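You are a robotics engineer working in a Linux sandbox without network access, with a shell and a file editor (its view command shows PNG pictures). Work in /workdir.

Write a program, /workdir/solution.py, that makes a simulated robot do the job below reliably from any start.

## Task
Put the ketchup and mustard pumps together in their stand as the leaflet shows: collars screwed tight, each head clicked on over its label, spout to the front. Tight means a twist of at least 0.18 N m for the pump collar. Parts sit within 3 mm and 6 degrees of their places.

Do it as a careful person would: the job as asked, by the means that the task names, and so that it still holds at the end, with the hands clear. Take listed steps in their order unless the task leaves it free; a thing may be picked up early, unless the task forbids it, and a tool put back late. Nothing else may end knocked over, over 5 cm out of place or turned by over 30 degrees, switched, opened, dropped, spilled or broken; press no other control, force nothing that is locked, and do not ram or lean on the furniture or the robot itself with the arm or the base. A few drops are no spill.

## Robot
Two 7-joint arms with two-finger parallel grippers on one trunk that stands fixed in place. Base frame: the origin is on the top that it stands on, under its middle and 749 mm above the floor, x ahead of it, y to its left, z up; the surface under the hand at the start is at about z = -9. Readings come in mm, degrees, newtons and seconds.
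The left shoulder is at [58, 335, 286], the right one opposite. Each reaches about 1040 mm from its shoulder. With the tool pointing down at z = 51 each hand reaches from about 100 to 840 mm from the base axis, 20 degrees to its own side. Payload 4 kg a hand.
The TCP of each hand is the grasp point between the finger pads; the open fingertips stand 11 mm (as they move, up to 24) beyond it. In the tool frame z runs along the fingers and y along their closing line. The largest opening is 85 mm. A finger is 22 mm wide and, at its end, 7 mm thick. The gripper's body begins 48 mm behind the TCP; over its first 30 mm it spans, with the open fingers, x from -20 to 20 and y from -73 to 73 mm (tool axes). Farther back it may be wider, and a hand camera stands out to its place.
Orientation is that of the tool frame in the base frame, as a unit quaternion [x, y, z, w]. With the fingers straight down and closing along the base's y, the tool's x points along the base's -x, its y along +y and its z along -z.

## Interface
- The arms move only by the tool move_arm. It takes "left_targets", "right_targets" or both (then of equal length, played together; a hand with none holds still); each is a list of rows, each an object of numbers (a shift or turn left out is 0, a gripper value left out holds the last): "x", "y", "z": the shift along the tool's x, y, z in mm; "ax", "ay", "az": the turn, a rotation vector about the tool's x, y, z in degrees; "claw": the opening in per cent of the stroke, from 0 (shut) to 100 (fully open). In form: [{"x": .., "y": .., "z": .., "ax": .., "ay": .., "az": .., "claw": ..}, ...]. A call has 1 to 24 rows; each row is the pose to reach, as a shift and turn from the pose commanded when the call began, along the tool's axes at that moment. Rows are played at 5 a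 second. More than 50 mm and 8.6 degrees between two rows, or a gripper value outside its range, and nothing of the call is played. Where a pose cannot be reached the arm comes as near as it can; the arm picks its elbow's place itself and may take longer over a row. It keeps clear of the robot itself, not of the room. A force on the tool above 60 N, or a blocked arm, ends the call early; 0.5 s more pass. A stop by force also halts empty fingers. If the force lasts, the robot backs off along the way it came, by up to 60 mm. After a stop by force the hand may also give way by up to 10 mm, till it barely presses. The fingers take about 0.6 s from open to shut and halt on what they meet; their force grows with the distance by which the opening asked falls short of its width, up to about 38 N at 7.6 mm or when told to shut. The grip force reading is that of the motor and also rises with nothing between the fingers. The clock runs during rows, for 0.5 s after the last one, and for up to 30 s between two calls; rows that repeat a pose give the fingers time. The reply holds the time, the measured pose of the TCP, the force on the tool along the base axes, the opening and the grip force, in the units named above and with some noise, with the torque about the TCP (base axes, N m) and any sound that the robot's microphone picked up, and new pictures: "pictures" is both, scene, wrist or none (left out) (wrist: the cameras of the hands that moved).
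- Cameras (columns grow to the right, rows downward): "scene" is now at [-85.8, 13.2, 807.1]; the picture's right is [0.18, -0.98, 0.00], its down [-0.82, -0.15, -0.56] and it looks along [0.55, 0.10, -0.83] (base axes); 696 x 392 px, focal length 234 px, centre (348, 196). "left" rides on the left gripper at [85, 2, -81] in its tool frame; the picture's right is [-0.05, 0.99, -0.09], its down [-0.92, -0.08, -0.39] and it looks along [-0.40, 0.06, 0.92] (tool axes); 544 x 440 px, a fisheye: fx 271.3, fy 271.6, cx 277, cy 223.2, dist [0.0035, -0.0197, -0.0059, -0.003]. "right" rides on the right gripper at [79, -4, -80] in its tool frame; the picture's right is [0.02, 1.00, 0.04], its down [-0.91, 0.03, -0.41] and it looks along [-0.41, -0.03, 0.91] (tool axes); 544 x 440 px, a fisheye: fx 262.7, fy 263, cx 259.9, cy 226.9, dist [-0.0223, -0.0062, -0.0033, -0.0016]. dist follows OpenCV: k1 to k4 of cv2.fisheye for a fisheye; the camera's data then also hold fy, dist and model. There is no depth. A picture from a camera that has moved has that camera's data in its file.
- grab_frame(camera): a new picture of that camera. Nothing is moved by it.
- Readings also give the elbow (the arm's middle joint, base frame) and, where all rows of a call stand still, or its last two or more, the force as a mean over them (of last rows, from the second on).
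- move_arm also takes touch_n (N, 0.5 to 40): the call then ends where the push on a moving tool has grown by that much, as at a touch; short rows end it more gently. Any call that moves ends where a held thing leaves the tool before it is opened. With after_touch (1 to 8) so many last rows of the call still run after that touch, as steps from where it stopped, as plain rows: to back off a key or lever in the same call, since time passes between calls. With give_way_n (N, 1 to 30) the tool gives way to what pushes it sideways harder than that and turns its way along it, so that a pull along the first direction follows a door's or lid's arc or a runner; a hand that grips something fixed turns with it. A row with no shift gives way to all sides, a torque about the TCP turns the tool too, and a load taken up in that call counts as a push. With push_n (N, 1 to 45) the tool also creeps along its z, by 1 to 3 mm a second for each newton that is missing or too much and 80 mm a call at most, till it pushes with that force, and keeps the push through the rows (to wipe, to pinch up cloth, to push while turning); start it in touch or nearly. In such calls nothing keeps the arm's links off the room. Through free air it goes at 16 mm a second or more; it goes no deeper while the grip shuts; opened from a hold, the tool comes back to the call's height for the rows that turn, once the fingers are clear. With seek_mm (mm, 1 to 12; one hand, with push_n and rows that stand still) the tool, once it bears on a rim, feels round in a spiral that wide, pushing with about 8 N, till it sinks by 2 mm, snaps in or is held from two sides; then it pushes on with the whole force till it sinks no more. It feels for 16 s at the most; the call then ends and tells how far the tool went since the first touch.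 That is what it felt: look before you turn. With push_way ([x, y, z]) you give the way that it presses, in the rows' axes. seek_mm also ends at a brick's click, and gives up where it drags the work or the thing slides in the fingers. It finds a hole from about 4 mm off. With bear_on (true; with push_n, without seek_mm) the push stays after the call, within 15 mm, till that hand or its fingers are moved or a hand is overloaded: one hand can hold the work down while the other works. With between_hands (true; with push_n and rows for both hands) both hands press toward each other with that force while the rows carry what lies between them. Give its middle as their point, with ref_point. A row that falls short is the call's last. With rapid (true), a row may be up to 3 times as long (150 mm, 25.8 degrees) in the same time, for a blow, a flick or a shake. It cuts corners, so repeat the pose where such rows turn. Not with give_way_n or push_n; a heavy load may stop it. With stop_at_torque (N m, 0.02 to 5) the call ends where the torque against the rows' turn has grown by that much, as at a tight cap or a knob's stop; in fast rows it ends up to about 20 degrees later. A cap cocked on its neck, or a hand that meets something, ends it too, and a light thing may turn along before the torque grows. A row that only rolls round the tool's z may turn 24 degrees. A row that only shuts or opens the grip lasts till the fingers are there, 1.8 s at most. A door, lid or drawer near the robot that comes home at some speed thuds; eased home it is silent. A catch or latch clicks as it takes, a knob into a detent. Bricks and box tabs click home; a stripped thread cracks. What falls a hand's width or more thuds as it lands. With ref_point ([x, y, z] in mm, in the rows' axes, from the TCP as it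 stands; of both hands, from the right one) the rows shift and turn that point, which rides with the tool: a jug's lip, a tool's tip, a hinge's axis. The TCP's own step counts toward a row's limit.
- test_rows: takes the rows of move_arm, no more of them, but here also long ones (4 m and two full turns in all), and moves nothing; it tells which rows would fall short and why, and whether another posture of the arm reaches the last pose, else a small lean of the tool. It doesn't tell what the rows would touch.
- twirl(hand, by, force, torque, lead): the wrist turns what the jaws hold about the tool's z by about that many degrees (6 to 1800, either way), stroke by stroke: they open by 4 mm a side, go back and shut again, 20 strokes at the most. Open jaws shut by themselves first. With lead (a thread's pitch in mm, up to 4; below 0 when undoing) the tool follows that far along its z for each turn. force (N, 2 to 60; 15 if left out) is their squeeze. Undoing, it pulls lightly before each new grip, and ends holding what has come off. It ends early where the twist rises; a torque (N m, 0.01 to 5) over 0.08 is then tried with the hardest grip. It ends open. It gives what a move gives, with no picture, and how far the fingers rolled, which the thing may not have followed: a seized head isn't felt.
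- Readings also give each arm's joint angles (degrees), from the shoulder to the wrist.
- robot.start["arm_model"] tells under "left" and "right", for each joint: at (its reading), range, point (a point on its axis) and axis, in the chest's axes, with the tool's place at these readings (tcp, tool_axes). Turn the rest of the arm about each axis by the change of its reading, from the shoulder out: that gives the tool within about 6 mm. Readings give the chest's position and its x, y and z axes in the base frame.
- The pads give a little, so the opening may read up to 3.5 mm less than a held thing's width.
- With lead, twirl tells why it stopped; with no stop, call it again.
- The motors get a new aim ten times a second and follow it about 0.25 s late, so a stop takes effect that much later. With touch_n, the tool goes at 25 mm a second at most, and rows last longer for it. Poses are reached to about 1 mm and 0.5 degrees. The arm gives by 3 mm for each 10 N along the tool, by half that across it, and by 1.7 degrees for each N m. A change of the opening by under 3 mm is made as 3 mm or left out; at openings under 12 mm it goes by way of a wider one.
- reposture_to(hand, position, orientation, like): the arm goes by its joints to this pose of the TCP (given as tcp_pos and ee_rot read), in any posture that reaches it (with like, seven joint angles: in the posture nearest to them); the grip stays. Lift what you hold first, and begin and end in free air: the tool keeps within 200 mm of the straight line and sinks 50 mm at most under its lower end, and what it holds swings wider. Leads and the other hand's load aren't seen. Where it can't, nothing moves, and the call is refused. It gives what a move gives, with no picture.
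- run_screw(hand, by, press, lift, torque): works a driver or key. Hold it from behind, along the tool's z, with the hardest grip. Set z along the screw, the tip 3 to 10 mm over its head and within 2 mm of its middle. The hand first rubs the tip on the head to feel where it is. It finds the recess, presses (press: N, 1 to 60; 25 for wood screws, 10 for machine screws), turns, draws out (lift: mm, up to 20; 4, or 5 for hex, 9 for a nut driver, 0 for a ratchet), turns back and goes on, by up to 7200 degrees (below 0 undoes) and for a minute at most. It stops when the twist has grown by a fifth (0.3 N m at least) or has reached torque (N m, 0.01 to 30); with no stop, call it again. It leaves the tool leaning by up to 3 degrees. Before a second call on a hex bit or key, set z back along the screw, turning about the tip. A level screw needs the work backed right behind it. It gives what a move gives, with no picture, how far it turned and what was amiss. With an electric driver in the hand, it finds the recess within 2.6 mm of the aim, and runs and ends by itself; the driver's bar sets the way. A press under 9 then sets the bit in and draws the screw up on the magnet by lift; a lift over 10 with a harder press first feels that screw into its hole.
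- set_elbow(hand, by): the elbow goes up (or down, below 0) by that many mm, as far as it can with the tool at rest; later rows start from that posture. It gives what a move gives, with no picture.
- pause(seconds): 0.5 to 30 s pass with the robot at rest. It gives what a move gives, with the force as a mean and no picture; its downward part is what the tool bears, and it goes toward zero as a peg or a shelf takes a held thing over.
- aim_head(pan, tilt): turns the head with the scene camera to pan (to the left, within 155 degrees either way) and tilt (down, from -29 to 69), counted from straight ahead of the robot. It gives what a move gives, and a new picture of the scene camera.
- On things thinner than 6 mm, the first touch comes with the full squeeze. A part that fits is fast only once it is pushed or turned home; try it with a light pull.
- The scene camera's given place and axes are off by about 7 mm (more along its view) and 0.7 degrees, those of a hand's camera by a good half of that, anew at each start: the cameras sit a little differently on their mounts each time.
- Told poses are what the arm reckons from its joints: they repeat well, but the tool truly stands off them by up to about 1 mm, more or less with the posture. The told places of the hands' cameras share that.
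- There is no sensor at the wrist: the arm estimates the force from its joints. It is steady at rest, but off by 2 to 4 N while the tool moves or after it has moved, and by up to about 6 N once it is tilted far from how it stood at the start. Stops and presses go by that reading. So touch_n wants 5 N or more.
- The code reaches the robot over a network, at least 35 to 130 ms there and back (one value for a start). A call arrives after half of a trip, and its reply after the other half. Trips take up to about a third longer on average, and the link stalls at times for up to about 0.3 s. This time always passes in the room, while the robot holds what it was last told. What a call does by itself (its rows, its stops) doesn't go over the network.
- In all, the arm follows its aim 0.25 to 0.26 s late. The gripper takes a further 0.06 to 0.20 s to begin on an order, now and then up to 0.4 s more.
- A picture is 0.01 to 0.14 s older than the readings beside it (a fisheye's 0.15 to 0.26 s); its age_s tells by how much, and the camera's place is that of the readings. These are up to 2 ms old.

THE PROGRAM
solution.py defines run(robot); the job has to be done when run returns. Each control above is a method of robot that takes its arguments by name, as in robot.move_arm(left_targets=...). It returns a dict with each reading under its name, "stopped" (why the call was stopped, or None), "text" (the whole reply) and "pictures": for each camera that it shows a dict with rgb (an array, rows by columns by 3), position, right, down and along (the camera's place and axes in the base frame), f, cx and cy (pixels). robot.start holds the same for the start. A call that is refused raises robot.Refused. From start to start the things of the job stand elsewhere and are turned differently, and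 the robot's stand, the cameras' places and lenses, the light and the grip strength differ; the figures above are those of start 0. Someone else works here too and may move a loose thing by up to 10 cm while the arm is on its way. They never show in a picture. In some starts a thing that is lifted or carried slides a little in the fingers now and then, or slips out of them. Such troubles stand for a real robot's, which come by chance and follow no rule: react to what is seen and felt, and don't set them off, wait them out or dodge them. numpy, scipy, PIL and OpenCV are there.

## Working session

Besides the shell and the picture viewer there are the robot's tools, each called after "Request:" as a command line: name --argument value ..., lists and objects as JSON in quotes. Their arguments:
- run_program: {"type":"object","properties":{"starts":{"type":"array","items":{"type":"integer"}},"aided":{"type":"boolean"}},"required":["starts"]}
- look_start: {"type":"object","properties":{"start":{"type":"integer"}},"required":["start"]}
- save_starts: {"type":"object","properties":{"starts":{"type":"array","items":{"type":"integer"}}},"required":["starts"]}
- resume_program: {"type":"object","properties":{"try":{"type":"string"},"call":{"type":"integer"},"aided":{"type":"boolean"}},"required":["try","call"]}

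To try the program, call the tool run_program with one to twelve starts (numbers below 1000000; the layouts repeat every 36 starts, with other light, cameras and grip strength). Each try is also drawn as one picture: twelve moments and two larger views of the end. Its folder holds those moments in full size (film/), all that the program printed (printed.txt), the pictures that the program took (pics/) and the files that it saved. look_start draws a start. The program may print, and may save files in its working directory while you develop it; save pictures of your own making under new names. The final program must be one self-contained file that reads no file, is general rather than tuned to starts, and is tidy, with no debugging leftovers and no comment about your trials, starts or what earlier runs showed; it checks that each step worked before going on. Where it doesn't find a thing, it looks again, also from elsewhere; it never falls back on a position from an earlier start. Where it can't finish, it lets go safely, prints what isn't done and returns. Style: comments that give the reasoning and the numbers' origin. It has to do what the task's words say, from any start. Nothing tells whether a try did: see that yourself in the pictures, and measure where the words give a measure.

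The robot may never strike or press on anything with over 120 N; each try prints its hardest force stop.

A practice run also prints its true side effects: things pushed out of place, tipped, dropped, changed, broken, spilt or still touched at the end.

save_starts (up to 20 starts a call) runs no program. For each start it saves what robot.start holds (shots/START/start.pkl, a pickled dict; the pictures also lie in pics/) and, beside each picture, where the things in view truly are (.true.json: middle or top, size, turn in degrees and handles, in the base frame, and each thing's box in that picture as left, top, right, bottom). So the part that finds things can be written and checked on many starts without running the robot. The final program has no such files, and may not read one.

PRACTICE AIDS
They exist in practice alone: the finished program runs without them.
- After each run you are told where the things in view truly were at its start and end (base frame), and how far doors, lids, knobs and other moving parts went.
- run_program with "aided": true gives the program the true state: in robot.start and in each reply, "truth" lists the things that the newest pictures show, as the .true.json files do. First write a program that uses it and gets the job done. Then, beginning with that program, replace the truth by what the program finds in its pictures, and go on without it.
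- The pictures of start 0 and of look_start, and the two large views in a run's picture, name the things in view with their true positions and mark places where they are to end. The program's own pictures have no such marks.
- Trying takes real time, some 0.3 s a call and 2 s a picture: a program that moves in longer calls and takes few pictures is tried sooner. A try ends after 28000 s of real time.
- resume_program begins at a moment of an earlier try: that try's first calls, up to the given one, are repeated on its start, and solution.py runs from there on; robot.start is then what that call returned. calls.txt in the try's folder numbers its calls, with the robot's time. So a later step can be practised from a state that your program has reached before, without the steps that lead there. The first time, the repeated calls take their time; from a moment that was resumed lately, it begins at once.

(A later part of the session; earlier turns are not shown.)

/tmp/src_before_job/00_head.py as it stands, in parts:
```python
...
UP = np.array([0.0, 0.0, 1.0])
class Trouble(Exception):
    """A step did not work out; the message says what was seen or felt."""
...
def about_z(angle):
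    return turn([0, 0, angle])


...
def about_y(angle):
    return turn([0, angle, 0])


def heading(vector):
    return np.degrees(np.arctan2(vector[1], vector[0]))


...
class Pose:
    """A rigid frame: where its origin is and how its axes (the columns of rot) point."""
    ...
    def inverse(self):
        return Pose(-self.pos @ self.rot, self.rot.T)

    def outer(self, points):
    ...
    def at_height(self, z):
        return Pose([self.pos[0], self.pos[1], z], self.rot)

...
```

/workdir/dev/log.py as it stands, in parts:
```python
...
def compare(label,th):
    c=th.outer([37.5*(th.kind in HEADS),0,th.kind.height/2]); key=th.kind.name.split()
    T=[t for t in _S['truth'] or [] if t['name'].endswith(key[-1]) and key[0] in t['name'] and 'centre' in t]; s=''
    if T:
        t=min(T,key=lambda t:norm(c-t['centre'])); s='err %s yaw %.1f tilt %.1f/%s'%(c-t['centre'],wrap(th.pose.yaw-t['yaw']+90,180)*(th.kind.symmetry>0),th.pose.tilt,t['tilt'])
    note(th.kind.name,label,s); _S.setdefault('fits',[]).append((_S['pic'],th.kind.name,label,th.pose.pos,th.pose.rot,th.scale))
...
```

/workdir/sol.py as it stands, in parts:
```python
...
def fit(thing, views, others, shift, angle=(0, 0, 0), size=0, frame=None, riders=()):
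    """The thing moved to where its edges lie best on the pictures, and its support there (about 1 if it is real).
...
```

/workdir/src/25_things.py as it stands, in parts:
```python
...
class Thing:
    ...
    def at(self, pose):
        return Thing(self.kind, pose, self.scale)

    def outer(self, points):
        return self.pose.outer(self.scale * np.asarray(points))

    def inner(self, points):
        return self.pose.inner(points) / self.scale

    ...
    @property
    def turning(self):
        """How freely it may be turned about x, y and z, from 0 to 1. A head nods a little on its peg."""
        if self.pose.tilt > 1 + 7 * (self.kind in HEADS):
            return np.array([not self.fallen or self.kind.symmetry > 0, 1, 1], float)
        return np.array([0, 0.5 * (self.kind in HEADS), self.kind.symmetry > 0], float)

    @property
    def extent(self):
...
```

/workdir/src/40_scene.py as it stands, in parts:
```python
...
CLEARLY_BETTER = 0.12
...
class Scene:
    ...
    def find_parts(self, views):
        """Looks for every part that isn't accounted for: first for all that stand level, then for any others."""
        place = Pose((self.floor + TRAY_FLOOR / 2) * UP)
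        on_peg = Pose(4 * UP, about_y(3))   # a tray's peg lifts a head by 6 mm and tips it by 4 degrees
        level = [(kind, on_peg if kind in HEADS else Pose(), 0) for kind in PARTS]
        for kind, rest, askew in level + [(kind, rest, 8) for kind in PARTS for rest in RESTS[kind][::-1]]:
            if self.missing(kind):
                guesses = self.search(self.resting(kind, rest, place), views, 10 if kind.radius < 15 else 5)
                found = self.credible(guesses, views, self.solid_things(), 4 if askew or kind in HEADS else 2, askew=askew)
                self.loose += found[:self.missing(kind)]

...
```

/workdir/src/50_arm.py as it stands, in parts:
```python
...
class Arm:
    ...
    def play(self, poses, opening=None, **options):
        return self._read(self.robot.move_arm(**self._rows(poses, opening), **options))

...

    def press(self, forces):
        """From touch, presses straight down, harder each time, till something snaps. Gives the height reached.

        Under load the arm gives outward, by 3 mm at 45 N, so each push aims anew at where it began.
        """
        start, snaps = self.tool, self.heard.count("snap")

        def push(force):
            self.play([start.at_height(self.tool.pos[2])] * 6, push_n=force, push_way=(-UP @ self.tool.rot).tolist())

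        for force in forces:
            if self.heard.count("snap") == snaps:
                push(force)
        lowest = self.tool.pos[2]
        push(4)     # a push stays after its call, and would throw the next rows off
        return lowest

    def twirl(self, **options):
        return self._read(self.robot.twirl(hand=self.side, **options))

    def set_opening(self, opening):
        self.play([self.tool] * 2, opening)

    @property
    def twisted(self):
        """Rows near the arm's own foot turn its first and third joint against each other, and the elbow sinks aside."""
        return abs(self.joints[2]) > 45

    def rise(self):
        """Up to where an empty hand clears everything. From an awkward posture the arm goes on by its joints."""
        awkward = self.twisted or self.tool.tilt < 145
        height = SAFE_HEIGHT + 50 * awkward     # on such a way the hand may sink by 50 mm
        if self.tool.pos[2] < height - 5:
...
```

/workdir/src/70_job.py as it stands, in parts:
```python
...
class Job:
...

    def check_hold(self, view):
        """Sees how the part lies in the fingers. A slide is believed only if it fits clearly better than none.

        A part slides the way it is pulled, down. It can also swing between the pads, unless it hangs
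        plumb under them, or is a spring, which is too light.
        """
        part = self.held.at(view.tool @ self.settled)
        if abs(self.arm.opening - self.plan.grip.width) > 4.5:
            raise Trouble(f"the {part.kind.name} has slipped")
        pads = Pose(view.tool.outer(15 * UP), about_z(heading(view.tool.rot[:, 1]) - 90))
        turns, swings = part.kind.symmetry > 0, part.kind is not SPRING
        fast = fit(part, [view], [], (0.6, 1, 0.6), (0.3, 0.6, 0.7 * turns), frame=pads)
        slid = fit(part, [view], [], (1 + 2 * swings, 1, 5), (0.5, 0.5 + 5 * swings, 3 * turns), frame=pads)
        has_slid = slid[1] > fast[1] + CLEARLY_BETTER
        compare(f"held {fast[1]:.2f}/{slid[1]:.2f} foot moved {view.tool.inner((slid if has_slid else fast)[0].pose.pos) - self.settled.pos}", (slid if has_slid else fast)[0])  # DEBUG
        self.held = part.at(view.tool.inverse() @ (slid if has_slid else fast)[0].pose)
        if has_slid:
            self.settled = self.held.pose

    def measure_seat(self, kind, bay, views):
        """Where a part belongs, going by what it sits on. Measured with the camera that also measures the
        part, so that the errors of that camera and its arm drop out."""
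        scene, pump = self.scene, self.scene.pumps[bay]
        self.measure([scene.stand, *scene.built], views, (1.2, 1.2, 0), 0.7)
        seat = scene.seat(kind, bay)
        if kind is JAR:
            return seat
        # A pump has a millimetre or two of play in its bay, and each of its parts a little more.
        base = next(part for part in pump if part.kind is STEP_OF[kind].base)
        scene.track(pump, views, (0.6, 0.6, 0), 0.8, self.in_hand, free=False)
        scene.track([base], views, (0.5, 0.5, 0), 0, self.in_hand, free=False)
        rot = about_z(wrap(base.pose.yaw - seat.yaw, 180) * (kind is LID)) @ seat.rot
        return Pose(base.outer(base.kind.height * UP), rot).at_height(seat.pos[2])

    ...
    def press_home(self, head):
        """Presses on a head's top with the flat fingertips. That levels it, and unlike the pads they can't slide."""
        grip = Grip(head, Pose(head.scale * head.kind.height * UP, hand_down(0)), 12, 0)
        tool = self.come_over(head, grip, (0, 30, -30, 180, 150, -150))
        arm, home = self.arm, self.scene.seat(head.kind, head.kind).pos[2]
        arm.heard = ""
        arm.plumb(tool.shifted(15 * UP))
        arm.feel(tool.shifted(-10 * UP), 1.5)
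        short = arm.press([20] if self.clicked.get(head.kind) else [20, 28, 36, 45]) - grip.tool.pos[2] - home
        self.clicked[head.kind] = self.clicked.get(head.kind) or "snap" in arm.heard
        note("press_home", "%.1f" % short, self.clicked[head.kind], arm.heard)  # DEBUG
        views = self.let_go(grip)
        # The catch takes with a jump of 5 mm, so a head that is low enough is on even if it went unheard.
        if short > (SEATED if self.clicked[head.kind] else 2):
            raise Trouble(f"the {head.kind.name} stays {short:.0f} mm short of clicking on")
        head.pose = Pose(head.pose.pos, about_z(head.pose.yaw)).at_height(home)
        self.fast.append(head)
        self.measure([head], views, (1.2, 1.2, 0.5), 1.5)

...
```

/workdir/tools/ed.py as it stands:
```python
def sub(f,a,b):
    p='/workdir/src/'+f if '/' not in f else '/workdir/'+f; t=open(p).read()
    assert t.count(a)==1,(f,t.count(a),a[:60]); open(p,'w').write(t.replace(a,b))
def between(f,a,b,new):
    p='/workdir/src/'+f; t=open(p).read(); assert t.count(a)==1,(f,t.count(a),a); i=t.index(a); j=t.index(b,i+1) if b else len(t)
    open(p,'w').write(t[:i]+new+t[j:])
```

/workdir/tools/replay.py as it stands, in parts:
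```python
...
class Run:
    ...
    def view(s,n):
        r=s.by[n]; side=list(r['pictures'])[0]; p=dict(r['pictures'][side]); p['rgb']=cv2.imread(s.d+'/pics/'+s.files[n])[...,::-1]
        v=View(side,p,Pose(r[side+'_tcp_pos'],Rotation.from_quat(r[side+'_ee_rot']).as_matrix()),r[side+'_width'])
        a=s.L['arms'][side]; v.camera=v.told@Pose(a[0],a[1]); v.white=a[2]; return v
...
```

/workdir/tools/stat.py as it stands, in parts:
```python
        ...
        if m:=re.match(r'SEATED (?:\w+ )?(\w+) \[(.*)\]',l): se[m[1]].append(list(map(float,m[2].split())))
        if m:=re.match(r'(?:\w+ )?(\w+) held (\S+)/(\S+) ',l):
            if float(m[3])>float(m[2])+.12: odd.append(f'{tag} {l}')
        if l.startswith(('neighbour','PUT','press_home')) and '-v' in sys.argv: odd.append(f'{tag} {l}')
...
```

```bash
cd /workdir/tools && python3 - <<'E'
from ed import *
sub('00_head.py','''        return Pose(-self.pos @ self.rot, self.rot.T)
''','''        rot = np.linalg.inv(self.rot)   # with the transpose, rounding errors would triple at each measurement
        return Pose(-rot @ self.pos, rot)
''')
between('50_arm.py','    def press(self','    def twirl','''    def press(self, forces):
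        """From touch, presses straight down, harder each time, and once more after a snap. Gives the height reached.

        Under load the arm gives outward, by 3 mm at 45 N, so each push aims anew at where it began.
        """
        start = self.tool

        def push(force):
            self.play([start.at_height(self.tool.pos[2])] * 8, push_n=force, push_way=(-UP @ self.tool.rot).tolist())

        for force in forces:
            snapped = "snap" in self.heard
            push(force)
            if snapped:
                break
        lowest = self.tool.pos[2]
        push(4)     # a push stays after its call, and would throw the next rows off
        return lowest

''')
f='70_job.py'
sub(f,'[20] if self.clicked.get(head.kind) else [20, 28, 36, 45]','[20, 28] if self.clicked.get(head.kind) else [20, 28, 36, 45, 45]')
between(f,'    def check_hold','    def measure_seat','''    def check_hold(self, view):
        """Sees how the part lies in the fingers. It may have slid down, or even swung between the pads;
        each is believed only if it fits clearly better than the simpler account."""
        part = self.held.at(view.tool @ self.settled)
        if abs(self.arm.opening - self.plan.grip.width) > 4.5:
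            raise Trouble(f"the {part.kind.name} has slipped")
        pads, turns = Pose(view.tool.outer(15 * UP), about_z(heading(view.tool.rot[:, 1]) - 90)), part.kind.symmetry > 0
        fits = [fit(part, [view], [], (along, 1, down), (0.3, swing, spin * turns), frame=pads)
                for along, down, swing, spin in ((0.6, 0.6, 0.6, 0.7), (0.6, 5, 0.6, 0.7), (3, 5, 6, 3))]
        account = np.argmax([support - doubt * CLEARLY_BETTER for (_, support), doubt in zip(fits, (0, 1, 2.5))])
        compare(f"held {account} {np.array([f[1] for f in fits]).round(2).tolist()} foot moved {view.tool.inner(fits[account][0].pose.pos) - self.settled.pos}", fits[account][0])  # DEBUG
        self.held = part.at(view.tool.inverse() @ fits[account][0].pose)
        if account:
            self.settled = self.held.pose

''')
between('25_things.py','    def turning','    @property\n    def extent','''    def turning(self):
        """Whether it is free to be turned about x, y and z: what stands level stays so."""
        if self.pose.tilt > 3:
            return np.array([not self.fallen or self.kind.symmetry > 0, 1, 1], float)
        return np.array([0, 0, self.kind.symmetry > 0], float)

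''')
sub('40_scene.py','''Pose(4 * UP, about_y(3))   # a tray's peg lifts a head by 6 mm and tips it by 4 degrees''','''Pose(4 * UP, about_y(2.5))     # halfway: a head nods by 1 degree, and by 4 where a peg lifts it 6 mm''')
sub('tools/stat.py',r'''(\w+) held (\S+)/(\S+) ',l):
            if float(m[3])>float(m[2])+.12:''',r'''(\w+) held (\d) ',l):
            if m[2]!='0':''')
E
cd /workdir && tools/build.sh dev/log.py
```

```text
(no output)
```

Request:
run_program --starts '[11,16,17,18,19,36,43,49]' --aided true

```text
start 11: the program ran to its end; ended at 1056 s after 722 calls; force stops 0; side effects: none; picture: runs/020_start11/film.png
truly, at the start (base frame, mm): sauce jar middle [606.0, -338.0, 49.0], turned -50.0 degrees; pump lid middle [542.0, -263.0, 15.0], turned -10.0 degrees; pump barrel middle [598.0, -466.0, 56.0], turned 45.0 degrees; pump spring middle [611.0, -84.0, 27.0], turned -129.0 degrees; pump plunger middle [645.0, -231.0, 49.0], turned 114.0 degrees; sauce jar middle [192.0, 177.0, 49.0], turned -43.0 degrees; pump lid middle [330.0, 67.0, 11.0], turned -52.0 degrees; pump barrel middle [221.0, 102.0, 60.0], turned -161.0 degrees; pump spring middle [287.0, 185.0, 31.0], turned -142.0 degrees; pump plunger middle [266.0, 277.0, 49.0], turned -148.0 degrees; pump collar middle [673.0, -183.0, 15.0], turned 127.0 degrees; ketchup pump head middle [706.0, -263.0, 20.0], turned 130.0 degrees; pump collar middle [322.0, 269.0, 15.0], turned -154.0 degrees; mustard pump head middle [189.0, 322.0, 12.0], turned -67.0 degrees; sauce pump stand middle [406.0, -68.0, 27.0], turned 123.0 degrees; ketchup pump tray middle [617.0, -255.0, 12.0], turned 130.0 degrees
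truly, at the end (base frame, mm): sauce jar middle [432.0, -107.0, 52.0], turned -57.0 degrees; pump lid middle [433.0, -107.0, 105.0], turned -56.0 degrees; pump plunger middle [433.0, -106.0, 121.0], turned 148.0 degrees; sauce jar middle [381.0, -29.0, 52.0], turned -56.0 degrees; pump lid middle [380.0, -29.0, 105.0], turned -56.0 degrees; pump plunger middle [381.0, -29.0, 121.0], turned -180.0 degrees; pump collar middle [433.0, -107.0, 119.0], turned -176.0 degrees; ketchup pump head middle [463.0, -86.0, 170.0], turned 123.0 degrees; pump collar middle [380.0, -29.0, 119.0], turned -67.0 degrees; mustard pump head middle [411.0, -9.0, 170.0], turned 123.0 degrees; sauce pump leaflet middle [414.0, -491.0, 131.0], turned 130.0 degrees
Setback: the collar is not where it should be.
Both pumps are put together.

start 16: the program ran to its end; ended at 991 s after 692 calls; force stops 0; side effects: none; picture: runs/020_start16/film.png
truly, at the start (base frame, mm): sauce jar middle [809.0, -232.0, 42.0], turned 146.0 degrees; pump lid middle [603.0, -208.0, 11.0], turned -126.0 degrees; pump barrel middle [571.0, -116.0, 52.0], turned -119.0 degrees; pump spring middle [706.0, -168.0, 26.0], turned -29.0 degrees; pump plunger middle [744.0, -235.0, 45.0], turned 160.0 degrees; sauce jar middle [147.0, 174.0, 46.0], turned 142.0 degrees; pump lid middle [216.0, 124.0, 10.0], turned 134.0 degrees; pump barrel middle [131.0, 256.0, 52.0], turned -21.0 degrees; pump spring middle [245.0, -32.0, 23.0], turned 50.0 degrees; pump plunger middle [233.0, 235.0, 45.0], turned -74.0 degrees; pump collar middle [730.0, -90.0, 10.0], turned -18.0 degrees; ketchup pump head middle [773.0, -161.0, 15.0], turned 145.0 degrees; pump collar middle [400.0, 155.0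, 6.0], turned 44.0 degrees; mustard pump head middle [219.0, 277.0, 15.0], turned 139.0 degrees; sauce pump stand middle [423.0, -60.0, 23.0], turned 132.0 degrees; sauce pump leaflet middle [492.0, -503.0, 118.0], turned 149.0 degrees
truly, at the end (base frame, mm): sauce jar middle [391.0, -24.0, 49.0], turned -47.0 degrees; pump lid middle [456.0, -94.0, 102.0], turned -47.0 degrees; pump plunger middle [392.0, -23.0, 119.0], turned -159.0 degrees; sauce jar middle [456.0, -94.0, 49.0], turned 132.0 degrees; pump lid middle [391.0, -23.0, 102.0], turned 133.0 degrees; pump plunger middle [457.0, -94.0, 119.0], turned -120.0 degrees; pump collar middle [456.0, -94.0, 117.0], turned 44.0 degrees; ketchup pump head middle [485.0, -68.0, 168.0], turned 132.0 degrees; pump collar middle [391.0, -23.0, 117.0], turned 77.0 degrees; mustard pump head middle [420.0, 2.0, 169.0], turned 132.0 degrees; sauce pump leaflet middle [492.0, -503.0, 118.0], turned 149.0 degrees
Setback: the lid is not where it should be.
Both pumps are put together.

start 17: the program ran to its end; ended at 1929 s after 1351 calls; force stops 0; side effects: sp head1 on the floor; picture: runs/020_start17/film.png
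truly, at the start (base frame, mm): sauce jar middle [450.0, 49.0, 43.0], turned -84.0 degrees; pump lid middle [432.0, -96.0, 12.0], turned 179.0 degrees; pump barrel middle [448.0, -230.0, 54.0], turned -177.0 degrees; pump spring middle [590.0, -247.0, 24.0], turned -10.0 degrees; pump plunger middle [544.0, -111.0, 46.0], turned 27.0 degrees; sauce jar middle [480.0, 551.0, 47.0], turned 92.0 degrees; pump lid middle [501.0, 473.0, 12.0], turned 86.0 degrees; pump barrel middle [489.0, 336.0, 54.0], turned -96.0 degrees; pump spring middle [651.0, 343.0, 24.0], turned -137.0 degrees; pump plunger middle [587.0, 480.0, 46.0], turned -111.0 degrees; pump collar middle [625.0, -109.0, 12.0], turned 11.0 degrees; ketchup pump head middle [590.0, -161.0, 16.0], turned 90.0 degrees; pump collar middle [629.0, 516.0, 12.0], turned -25.0 degrees; mustard pump head middle [613.0, 567.0, 17.0], turned 88.0 degrees; sauce pump leaflet middle [247.0, -93.0, 127.0], turned 93.0 degrees; sauce pump stand middle [479.0, 190.0, 24.0], turned 90.0 degrees
truly, at the end (base frame, mm): sauce jar middle [479.0, 143.0, 50.0], turned -90.0 degrees; pump lid middle [479.0, 237.0, 103.0], turned -89.0 degrees; pump plunger middle [479.0, 237.0, 119.0], turned 58.0 degrees; sauce jar middle [479.0, 237.0, 50.0], turned 90.0 degrees; pump lid middle [480.0, 143.0, 103.0], turned 90.0 degrees; pump plunger middle [480.0, 143.0, 119.0], turned -144.0 degrees; pump collar middle [480.0, 143.0, 118.0], turned -58.0 degrees; ketchup pump head middle [517.0, 142.0, 168.0], turned 89.0 degrees; pump collar middle [479.0, 237.0, 118.0], turned -64.0 degrees; mustard pump head middle [767.0, -138.0, -734.0], turned 55.0 degrees; mustard pump tray middle [547.0, 505.0, 9.0], turned 88.0 degrees
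Setback: the collar is not where it should be.
Setback: the mustard head is not where it should be.
Setback: no mustard head is in sight and in reach.
Setback: no mustard head is in sight and in reach.
Setback: no mustard head is in sight and in reach.
Setback: no mustard head is in sight and in reach.
Setback: no mustard head is in sight and in reach.
Setback: no mustard head is in sight and in reach.
Setback: no mustard head is in sight and in reach.
Not done: building in the mustard pump's head.

start 18: the program ran to its end; ended at 955 s after 679 calls; force stops 0; side effects: none; picture: runs/020_start18/film.png
truly, at the start (base frame, mm): sauce jar middle [478.0, -72.0, 44.0], turned 84.0 degrees; pump lid middle [470.0, 3.0, 10.0], turned -89.0 degrees; pump barrel middle [506.0, 106.0, 51.0], turned -50.0 degrees; pump spring middle [385.0, -48.0, 22.0], turned 145.0 degrees; pump plunger middle [557.0, 456.0, 43.0], turned -78.0 degrees; sauce jar middle [409.0, 562.0, 44.0], turned -83.0 degrees; pump lid middle [427.0, 451.0, 10.0], turned 107.0 degrees; pump barrel middle [445.0, 677.0, 51.0], turned -38.0 degrees; pump spring middle [557.0, -10.0, 25.0], turned -151.0 degrees; pump plunger middle [513.0, 494.0, 43.0], turned -136.0 degrees; pump collar middle [634.0, -31.0, 10.0], turned 66.0 degrees; ketchup pump head middle [559.0, -176.0, 6.0], turned -68.0 degrees; pump collar middle [576.0, 514.0, 10.0], turned -69.0 degrees; mustard pump head middle [532.0, 584.0, 14.0], turned 97.0 degrees; sauce pump leaflet middle [197.0, 9.0, 125.0], turned 84.0 degrees; ketchup pump tray middle [538.0, -29.0, 7.0], turned 94.0 degrees
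truly, at the end (base frame, mm): sauce jar middle [459.0, 199.0, 47.0], turned 88.0 degrees; pump lid middle [460.0, 199.0, 100.0], turned -92.0 degrees; pump plunger middle [461.0, 199.0, 116.0], turned -109.0 degrees; sauce jar middle [464.0, 293.0, 47.0], turned -92.0 degrees; pump lid middle [464.0, 293.0, 100.0], turned 89.0 degrees; pump plunger middle [465.0, 293.0, 116.0], turned -167.0 degrees; pump collar middle [464.0, 293.0, 114.0], turned 174.0 degrees; ketchup pump head middle [497.0, 198.0, 165.0], turned 87.0 degrees; pump collar middle [460.0, 199.0, 114.0], turned -21.0 degrees; mustard pump head middle [501.0, 291.0, 165.0], turned 87.0 degrees; mustard pump tray middle [477.0, 512.0, 7.0], turned 97.0 degrees
Both pumps are put together.

start 19: the program ran to its end; ended at 1040 s after 692 calls; force stops 0; side effects: none; picture: runs/020_start19/film.png
truly, at the start (base frame, mm): sauce jar middle [679.0, -309.0, 49.0], turned -43.0 degrees; pump lid middle [620.0, -266.0, 13.0], turned -43.0 degrees; pump barrel middle [772.0, -91.0, 56.0], turned -112.0 degrees; pump spring middle [596.0, -42.0, 26.0], turned -179.0 degrees; pump plunger middle [707.0, -196.0, 48.0], turned -95.0 degrees; sauce jar middle [193.0, 163.0, 49.0], turned -48.0 degrees; pump lid middle [255.0, 101.0, 13.0], turned -37.0 degrees; pump barrel middle [435.0, 239.0, 56.0], turned 103.0 degrees; pump spring middle [144.0, 234.0, 26.0], turned -80.0 degrees; pump plunger middle [307.0, 189.0, 48.0], turned 23.0 degrees; pump collar middle [747.0, -155.0, 13.0], turned -25.0 degrees; ketchup pump head middle [772.0, -222.0, 18.0], turned 137.0 degrees; pump collar middle [355.0, 233.0, 13.0], turned -21.0 degrees; mustard pump head middle [282.0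, 254.0, 18.0], turned 132.0 degrees; sauce pump leaflet middle [460.0, -424.0, 123.0], turned 143.0 degrees; sauce pump stand middle [428.0, -25.0, 26.0], turned 135.0 degrees
truly, at the end (base frame, mm): sauce jar middle [462.0, -58.0, 52.0], turned -45.0 degrees; pump lid middle [462.0, -58.0, 105.0], turned -45.0 degrees; pump barrel middle [462.0, -58.0, 71.0], turned -100.0 degrees; pump plunger middle [463.0, -57.0, 122.0], turned -81.0 degrees; sauce jar middle [394.0, 10.0, 52.0], turned -45.0 degrees; pump lid middle [395.0, 10.0, 105.0], turned -45.0 degrees; pump barrel middle [395.0, 10.0, 71.0], turned 87.0 degrees; pump plunger middle [395.0, 10.0, 122.0], turned 8.0 degrees; pump collar middle [462.0, -58.0, 120.0], turned 104.0 degrees; ketchup pump head middle [489.0, -32.0, 172.0], turned 134.0 degrees; pump collar middle [395.0, 10.0, 120.0], turned 81.0 degrees; mustard pump head middle [421.0, 36.0, 172.0], turned 135.0 degrees; sauce pump leaflet middle [460.0, -424.0, 123.0], turned 143.0 degrees
Setback: the lid is not where it should be.
Both pumps are put together.

start 36: the program ran to its end; ended at 959 s after 670 calls; force stops 0; side effects: none; picture: runs/020_start36/film.png
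truly, at the start (base frame, mm): sauce jar middle [663.0, -295.0, 44.0], turned -62.0 degrees; pump lid middle [625.0, -213.0, 8.0], turned 126.0 degrees; pump barrel middle [576.0, -136.0, 51.0], turned 50.0 degrees; pump spring middle [668.0, -69.0, 20.0], turned 55.0 degrees; pump plunger middle [711.0, -176.0, 43.0], turned 6.0 degrees; sauce jar middle [197.0, 253.0, 44.0], turned -59.0 degrees; pump lid middle [254.0, 167.0, 8.0], turned -146.0 degrees; pump barrel middle [352.0, 208.0, 55.0], turned 151.0 degrees; pump spring middle [370.0, 97.0, 20.0], turned -87.0 degrees; pump plunger middle [317.0, 261.0, 43.0], turned 44.0 degrees; pump collar middle [782.0, -188.0, 8.0], turned 124.0 degrees; ketchup pump head middle [782.0, -240.0, 13.0], turned 118.0 degrees; pump collar middle [349.0, 294.0, 8.0], turned -40.0 degrees; mustard pump head middle [302.0, 331.0, 13.0], turned 124.0 degrees; sauce pump stand middle [486.0, -24.0, 20.0], turned 133.0 degrees; mustard pump tray middle [284.0, 239.0, 5.0], turned 124.0 degrees
truly, at the end (base frame, mm): sauce jar middle [453.0, 12.0, 47.0], turned -46.0 degrees; pump lid middle [521.0, -59.0, 102.0], turned 134.0 degrees; pump barrel middle [521.0, -59.0, 67.0], turned 65.0 degrees; pump plunger middle [521.0, -59.0, 119.0], turned 21.0 degrees; sauce jar middle [520.0, -59.0, 47.0], turned -46.0 degrees; pump lid middle [453.0, 12.0, 102.0], turned 134.0 degrees; pump barrel middle [453.0, 13.0, 67.0], turned 135.0 degrees; pump plunger middle [453.0, 13.0, 119.0], turned 24.0 degrees; pump collar middle [453.0, 12.0, 117.0], turned 9.0 degrees; ketchup pump head middle [549.0, -33.0, 170.0], turned 133.0 degrees; pump collar middle [521.0, -59.0, 117.0], turned 81.0 degrees; mustard pump head middle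 [481.0, 39.0, 170.0], turned 133.0 degrees; sauce pump leaflet middle [435.0, -430.0, 123.0], turned 116.0 degrees
Both pumps are put together.

start 43: the program ran to its end; ended at 962 s after 668 calls; force stops 0; side effects: none; picture: runs/020_start43/film.png
truly, at the start (base frame, mm): sauce jar middle [650.0, -267.0, 44.0], turned -54.0 degrees; pump lid middle [605.0, -199.0, 10.0], turned -42.0 degrees; pump barrel middle [656.0, -124.0, 54.0], turned -24.0 degrees; pump spring middle [697.0, -192.0, 26.0], turned 91.0 degrees; pump plunger middle [670.0, -87.0, 43.0], turned 28.0 degrees; sauce jar middle [197.0, 148.0, 44.0], turned -46.0 degrees; pump lid middle [363.0, 54.0, 6.0], turned -38.0 degrees; pump barrel middle [242.0, 56.0, 54.0], turned 17.0 degrees; pump spring middle [213.0, 324.0, 22.0], turned -35.0 degrees; pump plunger middle [313.0, 186.0, 43.0], turned -78.0 degrees; pump collar middle [749.0, -134.0, 10.0], turned -109.0 degrees; ketchup pump head middle [841.0, -281.0, 7.0], turned -9.0 degrees; pump collar middle [306.0, 235.0, 10.0], turned -22.0 degrees; mustard pump head middle [263.0, 254.0, 15.0], turned 136.0 degrees; sauce pump leaflet middle [430.0, -484.0, 118.0], turned 130.0 degrees; sauce pump stand middle [444.0, -65.0, 22.0], turned 139.0 degrees
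truly, at the end (base frame, mm): sauce jar middle [409.0, -34.0, 47.0], turned -41.0 degrees; pump lid middle [478.0, -95.0, 99.0], turned -41.0 degrees; pump barrel middle [478.0, -96.0, 66.0], turned -8.0 degrees; pump spring middle [479.0, -95.0, 41.0], turned 113.0 degrees; pump plunger middle [479.0, -95.0, 115.0], turned 49.0 degrees; sauce jar middle [479.0, -95.0, 47.0], turned -41.0 degrees; pump lid middle [410.0, -34.0, 99.0], turned -41.0 degrees; pump barrel middle [410.0, -34.0, 66.0], turned 34.0 degrees; pump plunger middle [410.0, -33.0, 115.0], turned -87.0 degrees; pump collar middle [410.0, -34.0, 114.0], turned -82.0 degrees; ketchup pump head middle [502.0, -68.0, 163.0], turned 139.0 degrees; pump collar middle [478.0, -95.0, 113.0], turned -92.0 degrees; mustard pump head middle [434.0, -6.0, 163.0], turned 139.0 degrees; sauce pump leaflet middle [430.0, -484.0, 118.0], turned 130.0 degrees
Both pumps are put together.

start 49: the program ran to its end; ended at 1051 s after 731 calls; force stops 0; side effects: none; picture: runs/020_start49/film.png
truly, at the start (base frame, mm): sauce jar middle [477.0, -300.0, 45.0], turned 93.0 degrees; pump lid middle [486.0, -199.0, 9.0], turned 80.0 degrees; pump barrel middle [502.0, -406.0, 52.0], turned -178.0 degrees; pump spring middle [525.0, -102.0, 22.0], turned 56.0 degrees; pump plunger middle [587.0, -268.0, 45.0], turned 99.0 degrees; sauce jar middle [487.0, 365.0, 45.0], turned 80.0 degrees; pump lid middle [490.0, 268.0, 9.0], turned -102.0 degrees; pump barrel middle [658.0, 456.0, 52.0], turned 163.0 degrees; pump spring middle [521.0, 165.0, 22.0], turned -4.0 degrees; pump plunger middle [591.0, 314.0, 45.0], turned -128.0 degrees; pump collar middle [659.0, -113.0, 5.0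], turned 128.0 degrees; ketchup pump head middle [606.0, -337.0, 14.0], turned 84.0 degrees; pump collar middle [648.0, 293.0, 9.0], turned -153.0 degrees; mustard pump head middle [622.0, 378.0, 14.0], turned 86.0 degrees; mustard pump tray middle [552.0, 317.0, 7.0], turned 86.0 degrees; sauce pump stand middle [497.0, 28.0, 22.0], turned 91.0 degrees
truly, at the end (base frame, mm): sauce jar middle [498.0, -21.0, 48.0], turned 91.0 degrees; pump lid middle [498.0, -22.0, 103.0], turned 92.0 degrees; pump plunger middle [498.0, -22.0, 120.0], turned 129.0 degrees; sauce jar middle [497.0, 77.0, 48.0], turned 91.0 degrees; pump lid middle [498.0, 76.0, 103.0], turned -89.0 degrees; pump collar middle [498.0, 76.0, 118.0], turned -9.0 degrees; ketchup pump head middle [537.0, -23.0, 170.0], turned 89.0 degrees; pump collar middle [498.0, -22.0, 118.0], turned 39.0 degrees; mustard pump head middle [537.0, 76.0, 171.0], turned 90.0 degrees; sauce pump leaflet middle [266.0, -316.0, 122.0], turned 86.0 degrees
Setback: the left arm did not get through: stopped in row 5 (left hand): the held thing left the tool; the commanded pose is now the measured one.
Setback: the collar is not where it should be.
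Both pumps are put together.
```

```bash
cd /workdir && wc -l src/*.py
```

```text
  109 src/00_head.py
   41 src/05_hand.py
   86 src/10_view.py
   94 src/15_calib.py
   89 src/20_shapes.py
  145 src/25_things.py
  100 src/30_fit.py
   75 src/35_find.py
  222 src/40_scene.py
  185 src/50_arm.py
  201 src/60_plan.py
  442 src/70_job.py
 1789 total
```

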